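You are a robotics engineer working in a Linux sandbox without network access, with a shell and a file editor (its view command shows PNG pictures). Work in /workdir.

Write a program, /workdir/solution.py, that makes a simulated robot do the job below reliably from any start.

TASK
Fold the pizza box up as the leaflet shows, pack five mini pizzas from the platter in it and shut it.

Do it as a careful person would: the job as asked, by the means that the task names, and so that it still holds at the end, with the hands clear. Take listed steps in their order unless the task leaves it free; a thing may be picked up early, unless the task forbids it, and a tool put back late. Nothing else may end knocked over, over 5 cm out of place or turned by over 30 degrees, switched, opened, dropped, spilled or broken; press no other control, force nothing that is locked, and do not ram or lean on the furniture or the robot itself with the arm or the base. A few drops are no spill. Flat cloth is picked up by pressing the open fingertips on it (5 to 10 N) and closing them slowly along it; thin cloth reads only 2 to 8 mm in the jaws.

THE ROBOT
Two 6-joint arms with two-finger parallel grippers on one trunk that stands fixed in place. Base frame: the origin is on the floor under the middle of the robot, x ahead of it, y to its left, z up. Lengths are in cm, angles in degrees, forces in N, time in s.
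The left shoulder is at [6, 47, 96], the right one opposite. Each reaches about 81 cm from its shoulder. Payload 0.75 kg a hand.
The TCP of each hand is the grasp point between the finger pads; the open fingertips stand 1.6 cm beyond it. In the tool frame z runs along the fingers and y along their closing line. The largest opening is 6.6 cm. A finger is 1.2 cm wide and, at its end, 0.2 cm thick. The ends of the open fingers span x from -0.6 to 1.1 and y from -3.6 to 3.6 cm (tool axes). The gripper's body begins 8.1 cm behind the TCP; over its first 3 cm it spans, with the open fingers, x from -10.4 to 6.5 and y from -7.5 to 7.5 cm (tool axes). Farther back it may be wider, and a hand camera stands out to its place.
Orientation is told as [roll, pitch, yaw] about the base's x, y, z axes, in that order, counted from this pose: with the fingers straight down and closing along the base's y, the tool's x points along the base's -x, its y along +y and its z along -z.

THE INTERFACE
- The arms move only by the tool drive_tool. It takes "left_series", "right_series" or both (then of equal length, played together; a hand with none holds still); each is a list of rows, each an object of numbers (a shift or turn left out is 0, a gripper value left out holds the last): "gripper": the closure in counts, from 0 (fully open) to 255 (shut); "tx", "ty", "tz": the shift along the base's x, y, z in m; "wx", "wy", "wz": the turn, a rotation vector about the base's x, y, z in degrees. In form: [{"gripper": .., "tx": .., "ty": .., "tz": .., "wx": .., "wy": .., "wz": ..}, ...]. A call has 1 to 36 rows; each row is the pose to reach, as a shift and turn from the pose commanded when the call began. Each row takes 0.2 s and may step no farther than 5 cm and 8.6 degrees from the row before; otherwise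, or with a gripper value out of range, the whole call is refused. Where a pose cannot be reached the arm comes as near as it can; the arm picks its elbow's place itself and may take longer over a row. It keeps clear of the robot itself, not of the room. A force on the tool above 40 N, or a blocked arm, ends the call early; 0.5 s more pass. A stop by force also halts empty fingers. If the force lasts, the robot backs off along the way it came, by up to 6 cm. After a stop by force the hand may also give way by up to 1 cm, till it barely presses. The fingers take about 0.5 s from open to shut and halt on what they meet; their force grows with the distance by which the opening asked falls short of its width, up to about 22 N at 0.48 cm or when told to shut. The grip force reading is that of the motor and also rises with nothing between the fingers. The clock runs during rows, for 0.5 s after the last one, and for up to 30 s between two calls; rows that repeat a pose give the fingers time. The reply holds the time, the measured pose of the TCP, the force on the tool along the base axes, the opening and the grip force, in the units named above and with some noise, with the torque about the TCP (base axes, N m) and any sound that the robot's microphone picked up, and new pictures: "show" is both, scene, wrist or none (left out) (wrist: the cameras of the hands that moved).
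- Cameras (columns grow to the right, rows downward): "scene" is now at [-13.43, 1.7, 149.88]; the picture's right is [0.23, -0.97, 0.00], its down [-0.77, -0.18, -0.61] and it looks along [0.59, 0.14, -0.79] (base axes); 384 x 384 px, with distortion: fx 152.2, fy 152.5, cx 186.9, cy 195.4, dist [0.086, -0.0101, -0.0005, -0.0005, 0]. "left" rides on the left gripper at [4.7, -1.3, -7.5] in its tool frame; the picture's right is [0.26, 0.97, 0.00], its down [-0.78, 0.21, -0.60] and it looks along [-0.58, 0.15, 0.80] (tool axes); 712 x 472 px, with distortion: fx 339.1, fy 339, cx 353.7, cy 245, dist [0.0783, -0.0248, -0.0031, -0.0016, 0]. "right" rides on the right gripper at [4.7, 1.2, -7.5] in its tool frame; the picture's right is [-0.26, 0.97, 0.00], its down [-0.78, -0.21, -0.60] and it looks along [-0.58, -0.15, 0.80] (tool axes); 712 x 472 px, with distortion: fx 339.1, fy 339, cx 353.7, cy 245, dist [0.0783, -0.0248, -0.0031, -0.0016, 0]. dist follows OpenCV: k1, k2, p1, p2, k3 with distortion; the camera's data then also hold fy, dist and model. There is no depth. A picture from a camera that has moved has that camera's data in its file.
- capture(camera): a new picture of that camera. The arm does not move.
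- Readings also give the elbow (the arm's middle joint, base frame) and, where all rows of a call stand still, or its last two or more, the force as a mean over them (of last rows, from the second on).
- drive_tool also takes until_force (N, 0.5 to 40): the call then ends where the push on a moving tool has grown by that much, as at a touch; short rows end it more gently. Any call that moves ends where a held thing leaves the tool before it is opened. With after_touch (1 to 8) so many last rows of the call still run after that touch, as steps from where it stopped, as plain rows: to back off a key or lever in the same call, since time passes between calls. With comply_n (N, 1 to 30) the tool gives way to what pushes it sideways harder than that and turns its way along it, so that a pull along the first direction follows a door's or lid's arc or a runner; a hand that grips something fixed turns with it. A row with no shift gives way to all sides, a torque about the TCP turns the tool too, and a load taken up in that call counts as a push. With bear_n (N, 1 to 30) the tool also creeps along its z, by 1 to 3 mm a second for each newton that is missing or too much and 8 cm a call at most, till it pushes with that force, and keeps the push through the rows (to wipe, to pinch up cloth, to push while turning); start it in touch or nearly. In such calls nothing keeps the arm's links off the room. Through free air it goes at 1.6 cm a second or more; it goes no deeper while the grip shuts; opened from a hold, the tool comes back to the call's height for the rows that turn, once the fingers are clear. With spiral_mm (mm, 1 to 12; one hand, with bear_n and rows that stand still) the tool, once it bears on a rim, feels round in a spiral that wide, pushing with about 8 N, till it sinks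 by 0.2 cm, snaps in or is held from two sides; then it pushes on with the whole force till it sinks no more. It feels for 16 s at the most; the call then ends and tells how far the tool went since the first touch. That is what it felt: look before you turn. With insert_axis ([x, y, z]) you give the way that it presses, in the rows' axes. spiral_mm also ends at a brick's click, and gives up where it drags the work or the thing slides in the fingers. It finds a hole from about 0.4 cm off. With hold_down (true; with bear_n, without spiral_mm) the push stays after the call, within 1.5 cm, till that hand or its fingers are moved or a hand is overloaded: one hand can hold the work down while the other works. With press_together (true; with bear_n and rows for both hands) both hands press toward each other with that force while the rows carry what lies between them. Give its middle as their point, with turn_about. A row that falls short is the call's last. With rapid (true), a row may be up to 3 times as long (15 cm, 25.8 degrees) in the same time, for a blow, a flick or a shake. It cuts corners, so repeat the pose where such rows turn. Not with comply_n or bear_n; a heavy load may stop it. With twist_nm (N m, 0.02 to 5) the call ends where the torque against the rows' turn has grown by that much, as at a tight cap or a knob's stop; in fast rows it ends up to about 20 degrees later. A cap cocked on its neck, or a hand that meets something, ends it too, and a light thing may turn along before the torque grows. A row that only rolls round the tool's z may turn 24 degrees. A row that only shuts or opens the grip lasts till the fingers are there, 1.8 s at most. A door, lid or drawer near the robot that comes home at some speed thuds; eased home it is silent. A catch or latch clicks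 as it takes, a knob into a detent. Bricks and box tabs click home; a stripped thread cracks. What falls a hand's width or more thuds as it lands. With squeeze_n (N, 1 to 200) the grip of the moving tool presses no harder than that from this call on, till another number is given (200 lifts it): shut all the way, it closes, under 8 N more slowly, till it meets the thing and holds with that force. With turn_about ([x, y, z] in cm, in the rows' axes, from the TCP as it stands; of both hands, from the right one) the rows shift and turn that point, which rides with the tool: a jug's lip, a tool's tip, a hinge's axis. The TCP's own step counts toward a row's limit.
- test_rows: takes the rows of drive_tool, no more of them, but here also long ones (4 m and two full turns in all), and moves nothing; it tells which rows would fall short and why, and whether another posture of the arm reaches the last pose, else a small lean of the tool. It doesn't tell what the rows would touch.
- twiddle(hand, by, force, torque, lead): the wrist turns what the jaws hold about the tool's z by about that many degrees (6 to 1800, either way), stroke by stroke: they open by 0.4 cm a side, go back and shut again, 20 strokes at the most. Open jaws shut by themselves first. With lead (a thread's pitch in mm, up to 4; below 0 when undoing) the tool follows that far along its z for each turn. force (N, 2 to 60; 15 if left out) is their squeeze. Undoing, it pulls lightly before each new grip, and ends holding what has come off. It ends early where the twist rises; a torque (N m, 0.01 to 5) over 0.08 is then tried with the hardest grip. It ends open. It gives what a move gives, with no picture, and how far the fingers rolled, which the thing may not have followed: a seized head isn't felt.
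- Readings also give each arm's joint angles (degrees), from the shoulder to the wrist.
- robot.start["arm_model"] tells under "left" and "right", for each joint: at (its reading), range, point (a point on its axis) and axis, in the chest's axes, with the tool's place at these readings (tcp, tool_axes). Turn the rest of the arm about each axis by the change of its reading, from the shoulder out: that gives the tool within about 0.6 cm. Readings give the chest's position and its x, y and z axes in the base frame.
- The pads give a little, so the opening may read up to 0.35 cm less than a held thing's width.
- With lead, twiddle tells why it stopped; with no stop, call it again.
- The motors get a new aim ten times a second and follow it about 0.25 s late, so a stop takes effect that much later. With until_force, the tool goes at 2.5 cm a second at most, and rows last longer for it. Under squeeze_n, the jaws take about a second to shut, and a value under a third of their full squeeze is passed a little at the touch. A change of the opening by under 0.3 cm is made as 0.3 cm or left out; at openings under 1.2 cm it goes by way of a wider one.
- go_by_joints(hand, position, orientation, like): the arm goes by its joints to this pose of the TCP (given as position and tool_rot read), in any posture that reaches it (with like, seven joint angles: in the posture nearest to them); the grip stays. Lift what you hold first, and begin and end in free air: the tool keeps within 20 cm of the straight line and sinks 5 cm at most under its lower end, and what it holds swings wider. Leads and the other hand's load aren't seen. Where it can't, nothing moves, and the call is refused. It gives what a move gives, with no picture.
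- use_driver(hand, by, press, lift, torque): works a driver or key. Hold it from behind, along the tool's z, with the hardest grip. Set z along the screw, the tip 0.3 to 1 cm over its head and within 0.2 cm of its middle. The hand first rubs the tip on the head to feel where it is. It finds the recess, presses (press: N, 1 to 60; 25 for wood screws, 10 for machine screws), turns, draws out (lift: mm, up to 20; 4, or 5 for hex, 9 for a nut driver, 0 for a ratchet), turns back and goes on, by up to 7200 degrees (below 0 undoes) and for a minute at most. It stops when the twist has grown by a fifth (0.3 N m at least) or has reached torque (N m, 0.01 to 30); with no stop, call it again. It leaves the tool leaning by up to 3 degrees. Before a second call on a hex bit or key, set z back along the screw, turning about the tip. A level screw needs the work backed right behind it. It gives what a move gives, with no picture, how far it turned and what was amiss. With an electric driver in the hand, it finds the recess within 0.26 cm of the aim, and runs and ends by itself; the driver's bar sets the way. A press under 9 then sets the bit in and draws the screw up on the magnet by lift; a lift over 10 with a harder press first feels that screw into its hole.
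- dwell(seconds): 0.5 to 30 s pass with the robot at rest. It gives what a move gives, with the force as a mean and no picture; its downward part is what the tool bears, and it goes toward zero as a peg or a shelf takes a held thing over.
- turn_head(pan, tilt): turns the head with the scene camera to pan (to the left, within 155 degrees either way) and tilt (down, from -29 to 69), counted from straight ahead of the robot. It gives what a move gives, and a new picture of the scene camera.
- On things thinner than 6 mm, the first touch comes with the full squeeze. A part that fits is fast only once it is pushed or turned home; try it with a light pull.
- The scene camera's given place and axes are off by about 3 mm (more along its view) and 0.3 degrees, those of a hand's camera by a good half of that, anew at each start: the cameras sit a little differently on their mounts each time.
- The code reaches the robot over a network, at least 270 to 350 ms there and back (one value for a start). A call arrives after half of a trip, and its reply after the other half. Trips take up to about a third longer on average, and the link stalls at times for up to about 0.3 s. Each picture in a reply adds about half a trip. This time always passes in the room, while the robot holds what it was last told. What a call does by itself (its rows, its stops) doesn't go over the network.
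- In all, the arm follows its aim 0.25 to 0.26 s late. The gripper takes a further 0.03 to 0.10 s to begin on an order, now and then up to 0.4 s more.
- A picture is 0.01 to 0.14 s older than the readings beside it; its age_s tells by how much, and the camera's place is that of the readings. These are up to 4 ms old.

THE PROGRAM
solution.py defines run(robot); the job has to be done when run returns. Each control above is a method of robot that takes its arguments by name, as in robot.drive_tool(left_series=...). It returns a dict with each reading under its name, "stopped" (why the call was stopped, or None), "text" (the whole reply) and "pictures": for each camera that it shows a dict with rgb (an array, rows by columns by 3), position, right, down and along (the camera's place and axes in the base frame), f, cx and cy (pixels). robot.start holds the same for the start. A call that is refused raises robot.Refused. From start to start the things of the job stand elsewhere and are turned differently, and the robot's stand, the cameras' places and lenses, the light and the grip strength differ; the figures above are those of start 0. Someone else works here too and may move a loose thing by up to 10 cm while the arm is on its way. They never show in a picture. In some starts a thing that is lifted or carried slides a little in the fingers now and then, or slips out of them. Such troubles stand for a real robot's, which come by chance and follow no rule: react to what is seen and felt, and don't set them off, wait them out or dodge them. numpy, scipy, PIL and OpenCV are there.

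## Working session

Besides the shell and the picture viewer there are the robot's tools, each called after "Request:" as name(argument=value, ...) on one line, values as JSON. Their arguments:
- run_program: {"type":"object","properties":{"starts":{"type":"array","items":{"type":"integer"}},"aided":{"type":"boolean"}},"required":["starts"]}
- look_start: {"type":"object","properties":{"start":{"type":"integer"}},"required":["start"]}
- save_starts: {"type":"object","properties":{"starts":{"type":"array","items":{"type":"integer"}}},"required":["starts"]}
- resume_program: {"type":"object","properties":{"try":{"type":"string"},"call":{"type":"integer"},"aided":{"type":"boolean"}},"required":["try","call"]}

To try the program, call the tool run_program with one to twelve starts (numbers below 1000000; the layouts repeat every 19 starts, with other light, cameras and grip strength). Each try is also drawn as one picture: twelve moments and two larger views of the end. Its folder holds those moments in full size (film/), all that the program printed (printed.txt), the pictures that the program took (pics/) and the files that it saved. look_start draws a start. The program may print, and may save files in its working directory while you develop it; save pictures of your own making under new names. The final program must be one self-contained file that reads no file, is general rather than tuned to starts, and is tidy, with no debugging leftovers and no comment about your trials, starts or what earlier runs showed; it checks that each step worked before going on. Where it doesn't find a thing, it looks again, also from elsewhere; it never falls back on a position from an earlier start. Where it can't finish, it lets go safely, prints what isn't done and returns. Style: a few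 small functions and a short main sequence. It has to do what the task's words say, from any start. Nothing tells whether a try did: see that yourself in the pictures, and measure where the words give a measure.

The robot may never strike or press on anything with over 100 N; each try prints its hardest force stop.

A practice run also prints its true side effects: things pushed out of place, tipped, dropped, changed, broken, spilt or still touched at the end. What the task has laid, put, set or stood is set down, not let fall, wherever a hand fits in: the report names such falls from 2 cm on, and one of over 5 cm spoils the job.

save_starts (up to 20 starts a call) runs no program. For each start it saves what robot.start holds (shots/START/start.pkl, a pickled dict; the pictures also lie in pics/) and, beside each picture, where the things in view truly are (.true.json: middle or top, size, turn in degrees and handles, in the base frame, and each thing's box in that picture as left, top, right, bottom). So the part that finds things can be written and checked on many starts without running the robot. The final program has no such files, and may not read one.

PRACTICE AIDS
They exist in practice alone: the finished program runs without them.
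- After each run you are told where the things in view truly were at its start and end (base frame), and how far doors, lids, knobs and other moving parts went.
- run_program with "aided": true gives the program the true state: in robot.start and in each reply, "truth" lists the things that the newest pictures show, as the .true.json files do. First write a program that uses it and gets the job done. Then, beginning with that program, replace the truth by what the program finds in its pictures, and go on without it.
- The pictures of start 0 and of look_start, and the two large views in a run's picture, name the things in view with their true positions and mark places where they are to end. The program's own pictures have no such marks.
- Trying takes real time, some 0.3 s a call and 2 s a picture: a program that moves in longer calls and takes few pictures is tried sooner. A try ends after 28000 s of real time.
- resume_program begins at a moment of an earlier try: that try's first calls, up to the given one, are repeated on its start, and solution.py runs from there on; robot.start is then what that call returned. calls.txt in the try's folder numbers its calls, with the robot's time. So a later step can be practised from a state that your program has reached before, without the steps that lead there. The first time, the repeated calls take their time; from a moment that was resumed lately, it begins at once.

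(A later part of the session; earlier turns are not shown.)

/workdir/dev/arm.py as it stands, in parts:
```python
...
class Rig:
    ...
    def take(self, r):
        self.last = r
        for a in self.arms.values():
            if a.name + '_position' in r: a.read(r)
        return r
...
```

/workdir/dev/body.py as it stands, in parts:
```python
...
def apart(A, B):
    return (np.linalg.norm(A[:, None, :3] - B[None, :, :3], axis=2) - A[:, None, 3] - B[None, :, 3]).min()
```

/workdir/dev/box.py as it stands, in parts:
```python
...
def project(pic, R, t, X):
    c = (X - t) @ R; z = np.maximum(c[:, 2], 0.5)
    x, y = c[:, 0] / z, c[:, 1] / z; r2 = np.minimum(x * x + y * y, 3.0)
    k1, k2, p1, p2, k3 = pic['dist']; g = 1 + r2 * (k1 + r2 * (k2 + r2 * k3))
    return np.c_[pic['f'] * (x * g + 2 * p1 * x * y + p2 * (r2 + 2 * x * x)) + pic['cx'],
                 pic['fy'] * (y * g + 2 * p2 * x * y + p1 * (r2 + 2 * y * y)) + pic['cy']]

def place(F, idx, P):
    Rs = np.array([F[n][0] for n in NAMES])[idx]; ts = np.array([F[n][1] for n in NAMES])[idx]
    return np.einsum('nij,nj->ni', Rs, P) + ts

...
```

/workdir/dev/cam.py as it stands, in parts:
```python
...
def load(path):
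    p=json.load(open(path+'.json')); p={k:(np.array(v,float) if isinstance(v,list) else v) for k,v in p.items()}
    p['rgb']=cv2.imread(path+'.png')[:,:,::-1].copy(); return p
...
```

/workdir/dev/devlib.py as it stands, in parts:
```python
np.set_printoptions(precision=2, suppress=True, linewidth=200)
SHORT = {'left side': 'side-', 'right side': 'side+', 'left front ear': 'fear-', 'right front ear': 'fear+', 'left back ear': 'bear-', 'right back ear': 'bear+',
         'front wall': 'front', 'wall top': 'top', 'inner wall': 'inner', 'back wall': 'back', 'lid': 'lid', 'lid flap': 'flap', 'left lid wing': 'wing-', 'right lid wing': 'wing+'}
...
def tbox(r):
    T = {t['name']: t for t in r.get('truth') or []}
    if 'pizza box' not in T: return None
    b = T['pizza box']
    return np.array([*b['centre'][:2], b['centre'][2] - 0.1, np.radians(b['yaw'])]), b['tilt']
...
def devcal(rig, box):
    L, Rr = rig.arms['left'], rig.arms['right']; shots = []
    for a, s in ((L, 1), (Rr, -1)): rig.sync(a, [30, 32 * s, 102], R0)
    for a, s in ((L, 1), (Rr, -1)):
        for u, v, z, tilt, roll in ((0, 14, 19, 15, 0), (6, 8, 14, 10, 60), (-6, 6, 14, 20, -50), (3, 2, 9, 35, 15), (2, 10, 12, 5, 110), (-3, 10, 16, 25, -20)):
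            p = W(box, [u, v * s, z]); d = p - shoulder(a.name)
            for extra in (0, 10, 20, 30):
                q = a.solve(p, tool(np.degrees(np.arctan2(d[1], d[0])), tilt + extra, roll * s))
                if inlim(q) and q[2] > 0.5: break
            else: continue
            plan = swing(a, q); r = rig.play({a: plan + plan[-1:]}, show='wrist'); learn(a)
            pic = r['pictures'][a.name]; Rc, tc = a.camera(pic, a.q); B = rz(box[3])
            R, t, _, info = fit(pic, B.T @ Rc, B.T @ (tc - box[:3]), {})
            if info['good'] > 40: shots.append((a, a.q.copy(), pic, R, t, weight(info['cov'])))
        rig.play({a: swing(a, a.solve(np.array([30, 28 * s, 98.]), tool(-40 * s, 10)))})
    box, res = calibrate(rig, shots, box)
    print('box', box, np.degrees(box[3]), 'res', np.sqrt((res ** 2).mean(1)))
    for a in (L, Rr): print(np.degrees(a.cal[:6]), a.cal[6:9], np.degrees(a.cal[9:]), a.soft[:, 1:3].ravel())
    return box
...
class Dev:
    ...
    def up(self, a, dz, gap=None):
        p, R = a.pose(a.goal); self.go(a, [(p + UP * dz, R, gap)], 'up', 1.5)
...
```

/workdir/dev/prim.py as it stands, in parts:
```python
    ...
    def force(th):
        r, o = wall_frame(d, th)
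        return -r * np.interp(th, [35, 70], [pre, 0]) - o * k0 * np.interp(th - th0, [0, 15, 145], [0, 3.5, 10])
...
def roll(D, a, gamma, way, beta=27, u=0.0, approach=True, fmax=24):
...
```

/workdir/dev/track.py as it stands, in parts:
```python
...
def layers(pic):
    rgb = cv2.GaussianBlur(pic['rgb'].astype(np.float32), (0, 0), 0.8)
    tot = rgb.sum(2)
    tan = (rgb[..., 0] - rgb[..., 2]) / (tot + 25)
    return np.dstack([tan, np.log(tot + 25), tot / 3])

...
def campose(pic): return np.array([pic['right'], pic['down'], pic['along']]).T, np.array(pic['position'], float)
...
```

View /workdir/tmp/a.png

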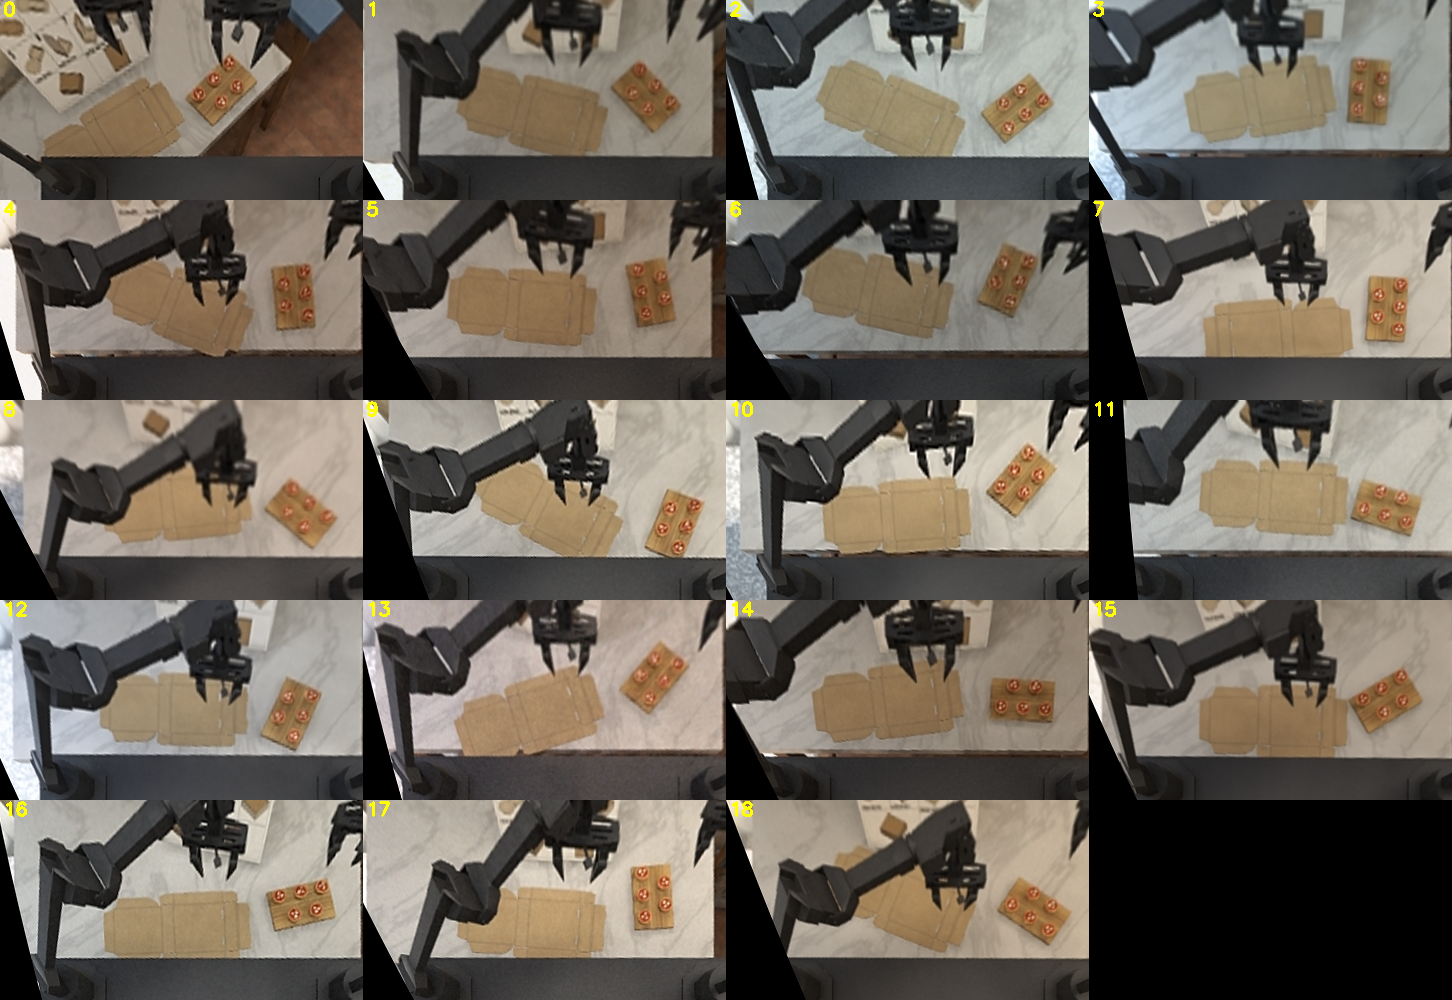

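Request:
save_starts(starts=[19,26,38,45,20,21,22,23,24,25,27,28,29,30,31,32,33,34,35,36])

```text
shots/19: start.pkl, pics/000_scene.true.json, pics/000_right.true.json, pics/000_left.true.json
shots/26: start.pkl, pics/000_scene.true.json, pics/000_right.true.json, pics/000_left.true.json
shots/38: start.pkl, pics/000_scene.true.json, pics/000_right.true.json, pics/000_left.true.json
shots/45: start.pkl, pics/000_scene.true.json, pics/000_right.true.json, pics/000_left.true.json
shots/20: start.pkl, pics/000_scene.true.json, pics/000_right.true.json, pics/000_left.true.json
shots/21: start.pkl, pics/000_scene.true.json, pics/000_right.true.json, pics/000_left.true.json
shots/22: start.pkl, pics/000_scene.true.json, pics/000_right.true.json, pics/000_left.true.json
shots/23: start.pkl, pics/000_scene.true.json, pics/000_right.true.json, pics/000_left.true.json
shots/24: start.pkl, pics/000_scene.true.json, pics/000_right.true.json, pics/000_left.true.json
shots/25: start.pkl, pics/000_scene.true.json, pics/000_right.true.json, pics/000_left.true.json
shots/27: start.pkl, pics/000_scene.true.json, pics/000_right.true.json, pics/000_left.true.json
shots/28: start.pkl, pics/000_scene.true.json, pics/000_right.true.json, pics/000_left.true.json
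shots/29: start.pkl, pics/000_scene.true.json, pics/000_right.true.json, pics/000_left.true.json
shots/30: start.pkl, pics/000_scene.true.json, pics/000_right.true.json, pics/000_left.true.json
shots/31: start.pkl, pics/000_scene.true.json, pics/000_right.true.json, pics/000_left.true.json
shots/32: start.pkl, pics/000_scene.true.json, pics/000_right.true.json, pics/000_left.true.json
shots/33: start.pkl, pics/000_scene.true.json, pics/000_right.true.json, pics/000_left.true.json
shots/34: start.pkl, pics/000_scene.true.json, pics/000_right.true.json, pics/000_left.true.json
shots/35: start.pkl, pics/000_scene.true.json, pics/000_right.true.json, pics/000_left.true.json
shots/36: start.pkl, pics/000_scene.true.json, pics/000_right.true.json, pics/000_left.true.json
```

```bash
cd /workdir; python3 - <<'E'
import pickle,cv2,numpy as np,sys,json,glob
sys.path.insert(0,'dev')
from track import *
ims=[]
for s in [19, 26, 38, 45, 20, 21, 22, 23, 24, 25, 27, 28]:
    d=pickle.load(open('shots/%d/start.pkl'%s,'rb')); p=d['pictures']['scene']; R,t=campose(p)
    X,Y=np.meshgrid(np.arange(85,5,-0.4),np.arange(85,-60,-0.4),indexing='ij')
    uv=project(p,R,t,np.c_[X.ravel(),Y.ravel(),np.full(X.size,74.2)]).astype(np.float32).reshape(*X.shape,2)
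    im=cv2.remap(p['rgb'][:,:,::-1],uv[...,0],uv[...,1],cv2.INTER_CUBIC).copy(); cv2.putText(im,str(s),(3,15),0,0.6,(0,255,255),2); ims.append(im)
cv2.imwrite('tmp/a.png',np.vstack([np.hstack(ims[i:i+4]) for i in range(0,12,4)]))
for s in list(range(19))+[19,38,26,45,20,21]:
    T={}
    for f in glob.glob('shots/%d/pics/*.true.json'%s):
        d=json.load(open(f))
        for t in (d if isinstance(d,list) else d.get('things',d)): T[t['name']]=t
    print(s,*['%s %s %s'%(n,T[n]['centre'],T[n]['yaw']) for n in ('pizza box','platter','leaflet') if n in T], [n for n in T if 'pizza' not in n and n not in('platter','leaflet')], T.get('leaflet',{}).get('size'),T.get('leaflet',{}).get('tilt'))
E
```

```text
0 pizza box [33.7, 33.1, 74.1] 31.0 platter [48.1, -3.5, 74.6] -135.0 [] None None
1 pizza box [37.2, 8.8, 74.1] -14.0 [] None None
2 pizza box [36.3, 11.6, 74.1] -23.0 platter [41.2, -30.9, 74.6] 39.0 [] None None
3 pizza box [45.9, 6.6, 74.1] 10.0 platter [47.5, -27.4, 74.6] -94.0 [] None None
4 pizza box [40.0, 5.6, 74.1] -21.0 platter [45.7, -32.3, 74.6] 95.0 [] None None
5 pizza box [41.7, 12.0, 74.1] -5.0 platter [47.1, -30.3, 74.6] -79.0 [] None None
6 pizza box [46.6, 15.2, 74.1] -12.0 platter [52.3, -27.8, 74.6] 66.0 [] None None
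7 pizza box [30.2, 18.2, 74.1] -175.0 platter [40.9, -33.9, 74.6] 87.0 [] None None
8 pizza box [43.7, 5.3, 74.1] 6.0 platter [38.6, -35.2, 74.6] 141.0 [] None None
9 pizza box [37.5, 3.2, 74.1] -27.0 [] None None
10 pizza box [38.8, 8.1, 74.1] 4.0 [] None None
11 pizza box [45.9, 2.0, 74.1] -3.0 platter [41.5, -33.8, 74.6] -17.0 [] None None
12 pizza box [40.1, 6.6, 74.1] -1.0 [] None None
13 pizza box [40.6, 9.8, 74.1] 18.0 [] None None
14 pizza box [45.0, 10.9, 74.1] 7.0 platter [44.4, -33.2, 74.6] -4.0 [] None None
15 pizza box [36.1, 2.5, 74.1] -1.0 [] None None
16 pizza box [34.3, 5.0, 74.1] 2.0 platter [43.1, -35.5, 74.6] -167.0 [] None None
17 pizza box [35.2, 9.3, 74.1] -4.0 platter [45.8, -30.0, 74.6] -86.0 [] None None
18 pizza box [42.4, 7.4, 74.1] -22.0 platter [40.2, -37.5, 74.6] -34.0 [] None None
19 pizza box [33.7, 33.1, 74.1] 31.0 platter [48.1, -3.5, 74.6] -135.0 [] None None
38 pizza box [33.7, 33.1, 74.1] 31.0 platter [48.1, -3.5, 74.6] -135.0 [] None None
26 pizza box [30.2, 18.2, 74.1] -175.0 platter [40.9, -33.9, 74.6] 87.0 [] None None
45 pizza box [30.2, 18.2, 74.1] -175.0 platter [40.9, -33.9, 74.6] 87.0 [] None None
20 pizza box [37.2, 8.8, 74.1] -14.0 platter [45.5, -28.0, 74.6] 133.0 [] None None
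21 pizza box [36.3, 11.6, 74.1] -23.0 platter [41.2, -30.9, 74.6] 39.0 [] None None
```

View /workdir/tmp/a.png

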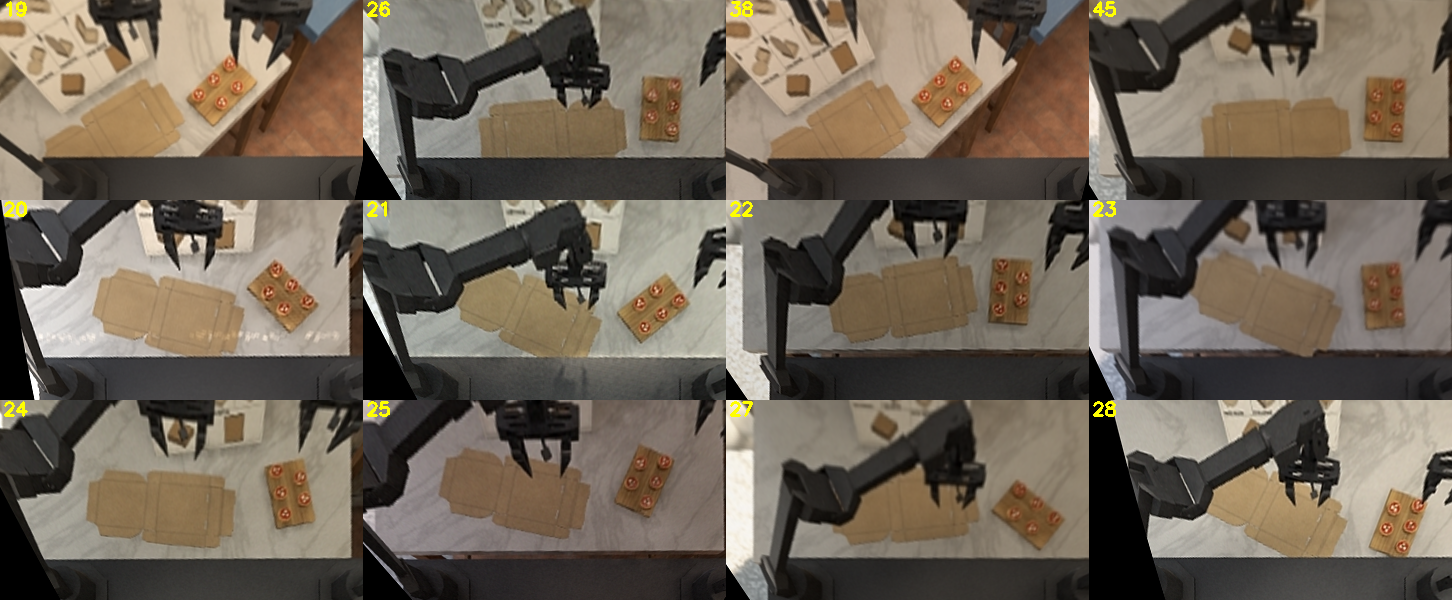

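```bash
mkdir -p /workdir/src; cd /workdir/src; cat > a_arm.py <<'E'
"""Fold a pizza box from its flat blank, pack five mini pizzas in it and shut it.

Lengths are in cm, forces in N, angles in degrees; joint vectors are in radians.
The box's own axes are u (across), v (from the front wall to the lid) and z (up).
"""
import cv2
import numpy as np
from scipy.optimize import least_squares
from scipy.spatial.transform import Rotation

UP = np.array([0.0, 0.0, 1.0])
NO_PUSH = np.zeros(3)


class Trouble(Exception):
    """A step did not go as planned."""


# ---------------------------------------------------------------- rotations

def rz(a):
    c, s = np.cos(a), np.sin(a)
    return np.array([[c, -s, 0], [s, c, 0], [0, 0, 1.0]])


def ry(a):
    c, s = np.cos(a), np.sin(a)
    return np.array([[c, 0, s], [0, 1.0, 0], [-s, 0, c]])


def rotvec(turn):
    return Rotation.from_matrix(turn).as_rotvec()


def rotation(vector):
    return Rotation.from_rotvec(vector).as_matrix()


def cos_sin(degrees):
    return np.cos(np.radians(degrees)), np.sin(np.radians(degrees))


def heading(v):
    return np.degrees(np.arctan2(v[1], v[0]))


def wrapped(degrees):
    return (degrees + 180) % 360 - 180


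def steps(first, last, size):
    """Values after first, up to last, no more than size apart."""
    return np.linspace(first, last, int(abs(last - first) / size) + 2)[1:]


# ---------------------------------------------------------------- the arms

DOWN = np.diag([-1.0, 1.0, -1.0])
OPEN = 6.6
TIP = 1.6
UPPER_ARM, FOREARM, HAND, ELBOW_BEND = 30.594, 30.0, 19.97, np.radians(11.31)
LIMITS = np.radians([[-175, 175], [-104, 70], [2, 178], [-175, 175], [-105, 126], [-175, 175]])
GIVE = np.radians([0.75, 0.15, 0.15, 0.8, 0.4, 0.0]) / 100
ERROR_SIZE = np.r_[np.radians([1, 1, 1, 2.5, 2.5, 2.5]), [0.2] * 3, np.radians([0.2, 0.2, 0.2, 0.1, 0.5])]


def pointing(azimuth, tilt, roll=0.0):
    """Tool axes with the fingers leaning by tilt from straight down toward azimuth."""
    return rz(np.radians(azimuth)) @ ry(-np.radians(tilt)) @ rz(np.radians(roll)) @ DOWN


class Arm:
    """Kinematics of one arm, with the errors of its readings and the sag of its soft joints.

    error holds six joint offsets, the shift and turn of the hand camera, and two bends under weight.
    """

    def __init__(self, name, reply):
        self.name, self.sign = name, 1.0 if name == 'right' else -1.0
        self.shoulder = np.array([6.0, -47.0 * self.sign, 96.0])
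        self.error, self.softness, self.lags = np.zeros(14), np.ones((2, 6)), []
        self.gap = OPEN
        self.read(reply)
        self.halt()

    def read(self, reply):
        rough = np.radians(np.delete(reply[self.name + '_joint angles'], 2))
        axes = Rotation.from_euler('xyz', reply[self.name + '_tool_rot'], degrees=True).as_matrix() @ DOWN
        fine = self.inverse(np.array(reply[self.name + '_position']), axes, rough)
        self.q = rough if fine is None or np.abs(fine - rough).max() > 0.02 else fine
        self.width = reply[self.name + '_grip_width']

    def halt(self):
        """Take the present place as the goal; the commanded pose is then known only roughly."""
        self.goal, self.way, self.push, self.adrift = self.q.copy(), np.zeros(6), NO_PUSH, True
        self.command = self.forward(self.q + self.lead(self.q))

    def chain(self, q):
        """TCP, tool axes, and the axis and place of each joint."""
        s = self.sign
        waist = rz(s * q[0])
        elbow = self.shoulder + waist @ ry(q[1] + ELBOW_BEND)[:, 2] * UPPER_ARM
        fore = waist @ ry(q[1] + q[2])
        wrist = elbow + fore[:, 2] * FOREARM
        rolled = fore @ rz(s * q[3])
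        axes = rolled @ ry(q[4]) @ rz(s * q[5])
        hinges = np.array([s * UP, waist[:, 1], waist[:, 1], s * fore[:, 2], rolled[:, 1], s * axes[:, 2]])
        return wrist + axes[:, 2] * HAND, axes, hinges, np.array([self.shoulder] * 2 + [elbow] + [wrist] * 3)

    def forward(self, q):
        return self.chain(q)[:2]

    def inverse(self, p, axes, near):
        w = p - axes[:, 2] * HAND - self.shoulder
        span = np.linalg.norm(w)
        if span > UPPER_ARM + FOREARM - 0.05:
            return None
        waist = np.arctan2(w[1], w[0])
        elbow = np.arccos(np.clip((span ** 2 - UPPER_ARM ** 2 - FOREARM ** 2) / (2 * UPPER_ARM * FOREARM), -1, 1))
        upper = np.arctan2(np.hypot(w[0], w[1]), w[2]) - np.arctan2(FOREARM * np.sin(elbow), UPPER_ARM + FOREARM * np.cos(elbow))
        m = (rz(waist) @ ry(upper + elbow)).T @ axes
        rolls, pitch = np.arctan2([m[1, 2], m[2, 1]], [m[0, 2], -m[2, 0]]), np.arccos(np.clip(m[2, 2], -1, 1))
        postures = []
        for flip in (0, 1):
            a, b = self.sign * ((rolls + flip * np.pi + np.pi) % (2 * np.pi) - np.pi)
            postures.append(np.array([self.sign * waist, upper - ELBOW_BEND, elbow + ELBOW_BEND, a, pitch * (1 - 2 * flip), b]))
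        return postures[0] if near is None else min(postures, key=lambda q: np.abs(q - near).sum())

    def weight(self, q):
        """Torque of the arm's own weight at each joint, in N m."""
        _, axes, hinges, places = self.chain(q)
        torque = np.zeros(6)
        for mass, centre, joints in ((0.8, (places[1] + places[2]) / 2, 2), (0.9, places[2] * 0.45 + places[3] * 0.55, 3),
                                     (0.75, places[3] + axes[:, 2] * 8, 6)):
            arm = centre - places
            torque[:joints] += mass * 0.0981 * (hinges[:, 1] * arm[:, 0] - hinges[:, 0] * arm[:, 1])[:joints]
        return torque

    def offset(self, q):
        """True joint angles less their readings."""
        torque = self.weight(q)
        return self.error[:6] + [0, 0, self.error[12] * (torque[2] - 3.3), 0, self.error[13] * torque[4], 0]

    def pose(self, q):
        """The true TCP and tool axes at the readings q."""
        return self.forward(q + self.offset(q))

    def solve(self, p, axes, near=None):
        """The readings at which the tool truly has this pose."""
        q = self.inverse(p, axes, near)
        if q is None or np.any(q < LIMITS[:, 0]) or np.any(q > LIMITS[:, 1]):
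            raise Trouble('the %s hand cannot reach %s' % (self.name, np.round(p)))
        return q - self.offset(q)

    def camera(self, picture, q):
        """The true axes and place of the hand camera in a picture taken at the readings q."""
        (p0, axes0), (p1, axes1), (axes, eye) = self.forward(q), self.pose(q), camera_of(picture)
        return axes1 @ rotation(self.error[9:12]) @ axes0.T @ axes, p1 + axes1 @ (axes0.T @ (eye - p0) + self.error[6:9])

    def sag_and_friction(self, q):
        torque = self.weight(q)
        return np.radians([-0.148 * torque * [0, 1, 1, 0, 0, 0],
                           self.way * (np.abs(torque) * [0, 0.112, 0.125, 0, 0, 0] + [0.1, 0, 0, 0.2, 0.19, 0.2])])

    def lead(self, q):
        """How far the command has to run ahead for the joints to come to rest at q."""
        return (self.sag_and_friction(q) * self.softness).sum(0)

    def strain(self, q, push):
        """The further lead that makes the fingertips push with this force."""
        p, axes, hinges, places = self.chain(q)
        return GIVE * (np.cross(hinges, p + axes[:, 2] * TIP - places) @ push)

    def learn_softness(self):
        """Refit the sag and friction of shoulder and elbow from a free move that has just ended."""
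        self.lags.append((self.sag_and_friction(self.goal), self.inverse(*self.command, self.goal) - self.q))
        for j in (1, 2):
            model = np.array([parts[:, j] for parts, _ in self.lags]) / np.radians(0.2)
            found = np.array([lag[j] for _, lag in self.lags]) / np.radians(0.2)
            self.softness[:, j] = np.linalg.solve(model.T @ model + 25 * np.eye(2), model.T @ found + 25)

    def aim(self, q, gap, push):
        """Make q the goal; gives the pose and gap to command for it."""
        strain = self.strain(q, push)
        moved = q + strain - self.goal - self.strain(self.goal, self.push)
        self.way = np.clip(self.way + moved / np.radians(0.12), -1, 1)
        if push[2] < -9:
            self.way[1:3] = np.sign(strain[1:3])
        self.goal, self.push, self.gap = q, push, self.gap if gap is None else gap
        return (*self.forward(q + self.lead(q) + strain), self.gap)

    def line(self, poses, step=1.0, turn=5.0, start=None):
        """A plan of rows (joints, gap, push) along straight lines through poses (TCP, axes, gap, push)."""
        q, push0 = (self.goal, self.push) if start is None else (start, NO_PUSH)
        (p0, axes0), plan = self.pose(q), []
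        for p, axes, gap, push in poses:
            spin = rotvec(axes @ axes0.T)
            count = max(np.linalg.norm(p - p0) / step, np.linalg.norm(push - push0) / 8, np.degrees(np.linalg.norm(spin)) / turn)
            for s in np.linspace(0, 1, int(count - 1e-3) + 2)[1:]:
                before, q = q, self.solve(p0 + (p - p0) * s, rotation(spin * s) @ axes0, q)
                if np.abs(q - before).max() > 0.5:
                    raise Trouble('the %s wrist would flip near %s' % (self.name, np.round(p)))
                plan.append((q, gap, push0 + (push - push0) * s))
            p0, axes0, push0 = p, axes, push
        return plan

    def swing(self, q1, gap, start=None):
        """A plan of rows that turns all joints evenly to q1."""
        q0 = self.goal if start is None else start
        poses = [self.forward(q0 + (q1 - q0) * s) for s in np.linspace(0, 1, 11)]
        count = 10 * max(max(np.linalg.norm(a[0] - b[0]) / 2.8, np.degrees(np.linalg.norm(rotvec(a[1] @ b[1].T))) / 6)
                         for a, b in zip(poses, poses[1:]))
        return [(q0 + (q1 - q0) * s, gap, NO_PUSH) for s in np.linspace(0, 1, int(count) + 2)[1:]]


class Rig:
    """Sends plans to the robot and keeps track of what each arm was told."""

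    def __init__(self, robot):
        self.robot, self.heard = robot, ''
        self.arms = self.left, self.right = Arm('left', robot.start), Arm('right', robot.start)

    def note(self, reply):
        for arm in self.arms:
            arm.read(reply)
        self.heard += ''.join(line for line in reply['text'].split('\n') if line.startswith('heard'))
        return reply

    def jump(self, arm, p, axes):
        """Go through free air to a pose as it reads; this fixes the commanded pose exactly."""
        angles = Rotation.from_matrix(axes @ DOWN).as_euler('xyz', degrees=True)
        self.note(self.robot.go_by_joints(hand=arm.name, position=list(map(float, p)), orientation=angles.tolist()))
        arm.halt()
        arm.command, arm.adrift = (np.array(p, float), axes), False

    def play(self, plans, show='none', **options):
        """Play the plans of one or both arms together; gives the last reply."""
        rows, done = self.rows(plans), 0
        for _ in range(len(rows) // 36 + 8):
            part = rows[done:done + 36]
            series = {arm.name + '_series': [self.row(arm, *row[arm]) for row in part] for arm in plans}
            reply = self.note(self.robot.drive_tool(**series, show=show if done + 36 >= len(rows) else 'none', **options))
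            for arm in plans:
                arm.command = part[-1][arm][:2]
                arm.adrift |= 'out of reach' in reply['text']
            done += self.resume(reply['stopped'], plans) if reply['stopped'] else len(part)
            if done >= len(rows):
                return reply
        raise Trouble('the move kept being stopped')

    def resume(self, why, plans):
        """After a stop: the number of rows done. Card that springs from the fingers is no reason to give up."""
        harmless = 'left the tool' in why
        for arm in self.arms:
            goal = arm.goal, arm.way, arm.push
            arm.halt()
            if harmless and arm in plans:
                arm.goal, arm.way, arm.push = goal
        if not harmless:
            raise Trouble(why)
        return int(why.split('row ')[1].split()[0]) - 1

    @staticmethod
    def rows(plans):
        """The poses to command, split where one row would step too far."""
        was, rows = {arm: arm.command for arm in plans}, []
        for i in range(max(map(len, plans.values()))):
            now = {arm: arm.aim(*plan[min(i, len(plan) - 1)]) for arm, plan in plans.items()}
            change = {arm: (now[arm][0] - was[arm][0], rotvec(now[arm][1] @ was[arm][1].T)) for arm in plans}
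            count = max(max(np.linalg.norm(shift) / 4.8, np.linalg.norm(spin) / 0.145) for shift, spin in change.values())
            rows += [{arm: (was[arm][0] + shift * s, rotation(spin * s) @ was[arm][1], now[arm][2]) for arm, (shift, spin) in change.items()}
                     for s in np.linspace(0, 1, int(count) + 2)[1:]]
            was = now
        return rows

    @staticmethod
    def row(arm, p, axes, gap):
        values = np.clip(255 * (1 - gap / OPEN), 0, 255), *(p - arm.command[0]) / 100, *np.degrees(rotvec(axes @ arm.command[1].T))
        return dict(zip(('gripper', 'tx', 'ty', 'tz', 'wx', 'wy', 'wz'), map(float, values)))


E
cat > b_see.py <<'E'
# ---------------------------------------------------------------- the box

CARD = 0.3
TABLE = 74.0


def mirrored(points):
    return points + [(-u, v) for u, v in points[::-1]]


def make_panels():
    """name: (parent, a point of the crease, direction from the crease outward, outline), all in the flat blank."""
    panels = {
        'base': (None, (0, 0), (0, 0), mirrored([(9.65, -10.16), (9.65, 10.16)])),
        'front': ('base', (0, -10.16), (0, -1), mirrored([(9.75, -14.96), (9.75, -10.16)])),
        'top': ('front', (0, -14.96), (0, -1), mirrored([(9.3, -15.64), (9.3, -14.96)])),
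        'inner': ('top', (0, -15.64), (0, -1), mirrored([(9.2, -20.2), (9.3, -15.64)])),
        'back': ('base', (0, 10.16), (0, 1), mirrored([(9.65, 10.16), (9.65, 14.96)])),
        'lid': ('back', (0, 14.96), (0, 1), mirrored([(9.2, 14.96), (9.2, 34.3)])),
        'flap': ('lid', (0, 34.3), (0, 1), mirrored([(8.75, 34.3), (7.6, 38.4)]))}
    for s, k in ((-1, '-'), (1, '+')):
        for name, parent, crease, out, outline in (
                ('side', 'base', (9.65, 0), (1, 0), [(9.65, -9.83), (14.45, -9.83), (14.45, 9.83), (9.65, 9.83)]),
                ('front ear', 'side' + k, (0, -9.83), (0, -1), [(9.95, -15.75), (13.1, -15.75), (14.3, -13.95), (14.3, -9.83), (9.95, -9.83)]),
                ('back ear', 'side' + k, (0, 9.83), (0, 1), [(9.95, 9.83), (14.3, 9.83), (14.3, 13.5), (13.2, 15.35), (9.95, 15.35)]),
                ('wing', 'lid', (9.2, 26), (1, 0), [(9.2, 15.5), (10.4, 15.85), (11.5, 16.8), (12.4, 18.2), (13.15, 20.1), (13.15, 32.3), (9.2, 33.7)])):
            panels[name + k] = (parent, (s * crease[0], crease[1]), (s * out[0], out[1]), [(s * u, v) for u, v in outline[::s]])
    return panels


PANELS = make_panels()
NAMES = list(PANELS)
OUTLINES = [np.array(panel[3], float) for panel in PANELS.values()]
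EDGES = [np.roll(outline, -1, 0) - outline for outline in OUTLINES]
OUTWARD = [np.c_[e[:, 1], -e[:, 0]] / np.linalg.norm(e, axis=1, keepdims=True) for e in EDGES]


def make_samples():
    """Points on the panels' outlines and on the two slots: panel, u, v, outward u, outward v, is a slot."""
    samples = [(0, s * u, -9.55, 0, 1, 1) for s in (-1, 1) for u in np.linspace(3.8, 6.8, 8)]
    for i in range(len(NAMES)):
        for corner, edge, out in zip(OUTLINES[i], EDGES[i], OUTWARD[i]):
            count = max(1, round(np.linalg.norm(edge) / 0.6))
            samples += [(i, *(corner + edge * (k + 0.5) / count), *out, 0) for k in range(count)]
    return np.array(samples)


SAMPLES = make_samples()


def flat(v):
    return np.array([v[0], v[1], 0.0])


def family(names):
    """Indices of these panels and of all that hang on them."""
    names = set(names)
    for name, panel in PANELS.items():
        if panel[0] in names:
            names.add(name)
    return [NAMES.index(name) for name in names]


class Box:
    """Where the box is and how far each crease is folded."""

    def __init__(self, place, yaw, angles=None):
        self.place, self.yaw = np.array(place, float), wrapped(yaw)
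        self.angles = dict(dict.fromkeys(NAMES[1:], 0.0), **(angles or {}))
        self.axes = rz(np.radians(yaw))

    def but(self, shift=(0, 0), turn=0.0, angles=None):
        return Box(self.place + flat(shift), self.yaw + turn, {**self.angles, **(angles or {})})

    def world(self, p):
        return self.place + np.asarray(p, float) @ self.axes.T

    def local(self, p):
        return (p - self.place) @ self.axes

    def frames(self):
        """For each panel, the turn and shift that take points of the flat blank to the base frame."""
        turns, shifts = [self.axes], [self.place + UP * CARD / 2]
        for name, (parent, crease, out, _) in list(PANELS.items())[1:]:
            (c, s), e, h, i = cos_sin(self.angles[name]), flat(out), flat(crease), NAMES.index(parent)
            fold = np.eye(3) + (c - 1) * (np.outer(e, e) + np.outer(UP, UP)) + s * (np.outer(UP, e) - np.outer(e, UP))
            turns.append(turns[i] @ fold)
            shifts.append(shifts[i] + turns[i] @ (h - fold @ h))
        return np.array(turns), np.array(shifts)

    def point(self, name, p):
        """A point of a panel, given as in the flat blank, in the box's own axes."""
        return self.local(carry(self.frames(), [NAMES.index(name)], [p])[0])


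def carry(frames, panels, points):
    return np.einsum('nij,nj->ni', frames[0][panels], points) + frames[1][panels]


def first_hit(frames, eye, points):
    """The nearest panel on each ray from eye through a point (or -1), and the share of the way to the point."""
    nearest, which = np.full(len(points), np.inf), np.full(len(points), -1)
    for i, (turn, shift) in enumerate(zip(*frames)):
        start, ray = (eye - shift) @ turn, (points - eye) @ turn
        share = -start[2] / np.where(np.abs(ray[:, 2]) < 1e-9, 1e-9, ray[:, 2])
        outside = (start[:2] + share[:, None] * ray[:, :2]) @ OUTWARD[i].T - (OUTLINES[i] * OUTWARD[i]).sum(1)
        hit = (share > 0) & (share < nearest) & (outside.max(1) < 0.17)
        nearest[hit], which[hit] = share[hit], i
    return which, nearest


# ---------------------------------------------------------------- seeing

SILHOUETTE, OVERLAP, SLOT, CREASE = range(4)
CELL = 0.5
GRID = np.stack(np.meshgrid(np.arange(-20, 100, CELL), np.arange(-80, 110, CELL), indexing='ij'), -1)


def camera_of(picture):
    u, _, v = np.linalg.svd(np.array([picture['right'], picture['down'], picture['along']]).T)
    return u @ v, np.array(picture['position'], float)


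def unit(v):
    return v / (np.linalg.norm(v, axis=-1, keepdims=True) + 1e-9)


class View:
    """A picture and the pose of its camera. Its layers are tan-ness, log brightness and 'not the robot'."""

    def __init__(self, picture, axes, eye):
        self.picture, self.axes, self.eye = picture, axes, eye
        rgb = cv2.GaussianBlur(picture['rgb'].astype(np.float32), (0, 0), 0.8)
        total = rgb.sum(2) + 25
        tan, bright = (rgb[..., 0] - rgb[..., 2]) / total, np.percentile(total, 85)
        self.grey = np.percentile(tan[total > 0.7 * bright], 10)
        robot = (total < 0.45 * bright) & (tan < self.grey + 0.06) | (total < 0.17 * bright)
        self.layers = np.dstack([tan, np.log(total), ~robot]).astype(np.float32)

    def project(self, points, nudge=np.zeros(6)):
        """Pixels of points; nudge turns and shifts the camera. Points outside its field go far off."""
        c, pic = (points - self.eye - nudge[3:]) @ rotation(nudge[:3]) @ self.axes, self.picture
        x, y = c[..., 0] / np.maximum(c[..., 2], 0.01), c[..., 1] / np.maximum(c[..., 2], 0.01)
        r2 = np.minimum(x * x + y * y, 3.0)
        k1, k2, p1, p2, k3 = pic['dist']
        gain = 1 + r2 * (k1 + r2 * (k2 + r2 * k3))
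        return np.stack([pic['f'] * (x * gain + 2 * p1 * x * y + p2 * (r2 + 2 * x * x)) + pic['cx'],
                         pic['fy'] * (y * gain + 2 * p2 * x * y + p1 * (r2 + 2 * y * y)) + pic['cy']], -1)

    def from_above(self, image, height, grid=GRID):
        """The image laid on a level plane."""
        pixels = self.project(np.dstack([grid, np.full(grid.shape[:2], height)])).clip(-9, 9999).astype(np.float32)
        return cv2.remap(image, pixels[..., 0], pixels[..., 1], cv2.INTER_LINEAR)


def visible_edges(view, box, nudge=np.zeros(6)):
    """The samples of the box's outline that the view should show: their panel, point, pixel, normal and kind."""
    frames, eye = box.frames(), view.eye + nudge[3:]
    panel, slot = SAMPLES[:, 0].astype(int), SAMPLES[:, 5] > 0
    point = np.c_[SAMPLES[:, 1:3], np.zeros(len(panel))]
    out, face = np.einsum('nij,nj->ni', frames[0][panel, :, :2], SAMPLES[:, 3:5]), frames[0][panel, :, 2]
    along, ray = np.cross(face, out), unit(carry(frames, panel, point) - eye)
    across = unit(np.cross(along, ray))
    across *= np.where((across * out).sum(1) < 0, -1, 1)[:, None]
    facing = (face * ray).sum(1)
    point[:, 2] = CARD / 2 * np.where(slot, -np.sign(facing), np.sign((across * face).sum(1)))
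    place = carry(frames, panel, point)
    inside, (beyond, share), farther = first_hit(frames, eye, place - across * 0.4)[0], \
        first_hit(frames, eye, place + across * 0.45), first_hit(frames, eye, place + across * 0.9)[0]
    depth = (share - 1) * np.linalg.norm(place - eye, axis=1)
    level = (beyond >= 0) & (np.abs(depth) < 0.5) & ((frames[0][beyond, :, 2] * face).sum(1) > 0.94)
    kind = np.select([slot, level, (beyond < 0) & (farther < 0)], [SLOT, CREASE, SILHOUETTE], OVERLAP)
    pixel = view.project(place, nudge)
    normal = unit(view.project(place + along * 0.1, nudge) - pixel)[:, ::-1] * [1, -1]
    normal *= np.sign((normal * (view.project(place + across * 0.1, nudge) - pixel)).sum(1))[:, None]
    seen = (inside == panel) & (np.abs(facing) > 0.12) & ((kind != OVERLAP) | (beyond >= 0) & (depth > -0.8))
    seen &= (pixel > 3).all(1) & (pixel < np.array(view.layers.shape[1::-1]) - 4).all(1)
    return panel[seen], point[seen], pixel[seen], normal[seen], kind[seen]


def match_edges(view, pixel, normal, kind, reach):
    """Seek each edge along its normal: how many pixels off it lies, how strong it is, and whether it is in sight."""
    span = np.arange(-reach - 8, reach + 9, dtype=np.float32)
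    at = (pixel[:, None] + normal[:, None] * span[None, :, None]).astype(np.float32)
    tan, light, clear = cv2.remap(view.layers, at[..., 0], at[..., 1], cv2.INTER_LINEAR).transpose(2, 0, 1)
    middle = np.arange(8, len(span) - 8)

    def mean(layer, first, last):
        return np.mean([layer[:, middle + k] for k in range(first, last + 1)], 0)

    in_sight = np.minimum(mean(clear, -7, -3), mean(clear, 3, 7)) > 0.7
    step = (mean(tan, -3, -1) - mean(tan, 1, 3)) / 0.05 * np.clip((mean(tan, -7, -4) - mean(tan, 4, 7)) / 0.07, 0, 1)
    shade = np.abs(mean(light, -2, -1) - mean(light, 1, 2)) / 0.05
    slit = (np.minimum(mean(tan, -8, -6), mean(tan, 6, 8)) - mean(tan, -3, 3)) / 0.02
    groove = (np.minimum(mean(light, -8, -5), mean(light, 5, 8)) - mean(light, -2, 2)) / 0.03
    score = np.choose(kind[:, None], [step, shade, slit, groove]) * in_sight
    best = np.argmax(np.minimum(score, 4 + 0.2 * score) * (1 - 0.4 * (span[middle] / (reach + 1)) ** 2), 1).clip(1, len(middle) - 2)
    a, b, c = (score[np.arange(len(best)), best + k] for k in (-1, 0, 1))
    fine = np.clip(0.5 * (a - c) / np.minimum(a - 2 * b + c, -1e-6), -0.5, 0.5)
    return span[middle][best] + fine, b * (b >= np.maximum(a, c)), in_sight[:, reach]


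class Fit:
    """Lays the box on a view. The unknowns: a nudge of the camera (6), of the box (3) and of the free creases."""

    def __init__(self, view, box, camera, pose, creases, reaches, ignore=()):
        self.view, self.start, self.creases = view, box, list(creases)
        self.prior = np.r_[[np.radians(camera[0])] * 3, [camera[1]] * 3, pose[0], pose[0], pose[1], list(creases.values())]
        self.x, self.agreement, self.count = np.zeros(len(self.prior)), 0.0, 0
        self.covariance = np.diag(self.prior ** 2)
        for reach in reaches:
            self.refine(reach, family(ignore))
        self.box, self.nudge = self.box_at(self.x), self.x[:6]

    def box_at(self, x):
        return self.start.but(x[6:8], x[8], {n: self.start.angles[n] + d for n, d in zip(self.creases, x[9:])})

    def refine(self, reach, ignore):
        edges = visible_edges(self.view, self.box_at(self.x), self.x[:6])
        kinds = [SILHOUETTE] if reach > 16 else [SILHOUETTE, SLOT] if reach > 8 else range(4)
        use = np.isin(edges[4], kinds) & ~np.isin(edges[0], ignore)
        if use.sum() < 10:
            self.agreement, self.count = 0.0, 0
            return
        panel, point, pixel, normal, kind = (e[use] for e in edges)
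        off, strength, in_sight = match_edges(self.view, pixel, normal, kind, reach)

        def misses(x):
            return ((self.view.project(carry(self.box_at(x).frames(), panel, point), x[:6]) - pixel) * normal).sum(1) - off

        x0, miss0 = self.x, misses(self.x)
        slope = np.array([(misses(x0 + d) - miss0) / d.sum() for d in np.diag(self.prior * 1e-3)]).T
        trust = (strength > 1) * np.array([1, 0.4, 1, 0.4])[kind] / (2.5 + reach / 5) ** 2
        for scale in np.maximum(reach / np.array([1, 2, 4, 4, 6, 6]), 1):
            miss = miss0 + slope @ (self.x - x0)
            weight = trust / (1 + (miss / scale) ** 2) ** 2
            self.covariance = np.linalg.inv(slope.T @ (slope * weight[:, None]) + np.diag(self.prior ** -2))
            self.x = self.x - self.covariance @ (slope.T @ (weight * miss) + self.x / self.prior ** 2)
        expected = slope[in_sight & (kind == SILHOUETTE), 6:9]
        found = slope[in_sight & (kind == SILHOUETTE) & (strength > 1) & (np.abs(miss) < 2.2), 6:9]
        self.count = len(found)
        self.agreement = np.linalg.eigvals(np.linalg.solve(expected.T @ expected + np.diag([200, 200, 8]), found.T @ found)).real.min()

    @property
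    def good(self):
        """Whether enough of the outline was found, for every way in which the box could be off."""
        return self.count >= 25 and self.agreement > 0.35


def scan_crease(view, box, name, low, high, nudge):
    """The angle of one crease at which its panels' edges lie best on the picture."""
    def evidence(angle):
        panel, _, pixel, normal, kind = visible_edges(view, box.but(angles={name: angle}), nudge)
        mine = np.isin(panel, family([name])) & (kind != CREASE)
        if not mine.any():
            return 0.0
        off, strength, in_sight = match_edges(view, pixel[mine], normal[mine], kind[mine], 4)
        found = np.clip(strength / 2, 0, 1) * np.exp(-(off / 2.5) ** 2)
        return (np.where(kind[mine] == SILHOUETTE, found - 0.4, 0.6 * found - 0.2) * in_sight).sum()

    return max(np.arange(low, high + 0.1, 2.0), key=lambda a: evidence(a) - ((a - box.angles[name]) / 30) ** 2)


def track(view, box, unsure):
    """Refit the box in a hand camera's view; unsure gives the range of each crease that may have moved."""
    loose = {name: 1.5 for name, angle in box.angles.items() if angle and name not in unsure}
    fits = [Fit(view, box, (0.1, 0.05), (1.5, 5), {}, reaches, unsure) for reaches in ((12, 6, 4), (40, 24, 12, 6, 4))]
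    fit = max(fits, key=lambda f: f.count)
    box = fit.box
    for name, (low, high) in unsure.items():
        box = box.but(angles={name: scan_crease(view, box, name, low, high, fit.nudge)})
    return Fit(view, box, (0.1, 0.05), (0.5, 2), {**loose, **dict.fromkeys(unsure, 5.0)}, (6, 4, 4))


def card_map(view):
    """The table from above: 1 where it looks like card, -1 where it is bare, 0 where it is hidden."""
    tan, light, clear = view.from_above(view.layers, TABLE + CARD).transpose(2, 0, 1)
    near = (clear > 0.9) & (np.abs(GRID - [42, 5]) < [20, 50]).all(-1)
    bare = np.percentile(tan[near & (light > np.median(light[near]) - 0.1)], 25)
    return (np.clip((tan - bare - 0.065) / 0.03, -1, 1) * (clear > 0.5)).astype(np.float32)


def shadow(box, eye, margin=0.0):
    """The box as seen from eye, on a square of grid cells round its place."""
    half, frames = 90, box.frames()
    image = np.zeros((2 * half + 1, 2 * half + 1), np.uint8)
    for i, outline in enumerate(OUTLINES):
        corners = carry(frames, [i] * len(outline), np.c_[outline, np.zeros(len(outline))])
        corners = eye + (corners - eye) * ((TABLE + CARD - eye[2]) / (corners[:, 2:] - eye[2]))
        cells = np.round(((corners - box.place)[:, 1::-1] / CELL + half) * 16).astype(np.int32)
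        cv2.fillPoly(image, [cells], 1, shift=4)
    size = 2 * int(margin / CELL) + 1
    return cv2.dilate(image, cv2.getStructuringElement(cv2.MORPH_ELLIPSE, (size, size))).astype(np.float32)


def find_box(view, box, yaws, within):
    """The poses, best first, at which the box's shape fits the scene picture, no farther than within from box."""
    seen, found = card_map(view), []
    allowed = np.linalg.norm(GRID - box.place[:2], axis=-1) < within
    for yaw in yaws:
        turned = Box(box.place, yaw, box.angles)
        inner, outer = shadow(turned, view.eye), shadow(turned, view.eye, 2.5)
        score = np.where(allowed, cv2.filter2D(seen, -1, inner - 1.5 * (outer - inner), borderType=cv2.BORDER_CONSTANT), -np.inf)
        cell = np.unravel_index(score.argmax(), score.shape)
        found.append((score[cell] / inner.sum(), Box([*GRID[cell], box.place[2]], yaw, box.angles)))
    return [b for score, b in sorted(found, key=lambda f: -f[0]) if score > 0.3]


E
cd /workdir; cat > dev/t_scene.py <<'E'
import sys,pickle,glob,json,time
exec(open('/workdir/src/a_arm.py').read()+open('/workdir/src/b_see.py').read())
for s in sorted(int(x.split('/')[-1]) for x in glob.glob('/workdir/shots/*')):
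    p=pickle.load(open('/workdir/shots/%d/start.pkl'%s,'rb'))['pictures']['scene']; v=View(p,*camera_of(p)); t0=time.time()
    T=[t for f in glob.glob('/workdir/shots/%d/pics/*.true.json'%s) for t in json.load(open(f)) if t['name']=='pizza box'][0]
    B=find_box(v,Box([40,10,TABLE],0),range(-180,180,3),60)
    b=B[0] if B else None
    print(s,b and (np.round(b.place[:2]-T['centre'][:2],1),wrapped(b.yaw-T['yaw'])),len(B),'%.1f'%(time.time()-t0),end=' | ')
E
python3 dev/t_scene.py
```

```text
Traceback (most recent call last):
  File "/workdir/dev/t_scene.py", line 5, in <module>
    T=[t for f in glob.glob('/workdir/shots/%d/pics/*.true.json'%s) for t in json.load(open(f)) if t['name']=='pizza box'][0]
                                                                                                   ~^^^^^^^^
TypeError: string indices must be integers, not 'str'
```

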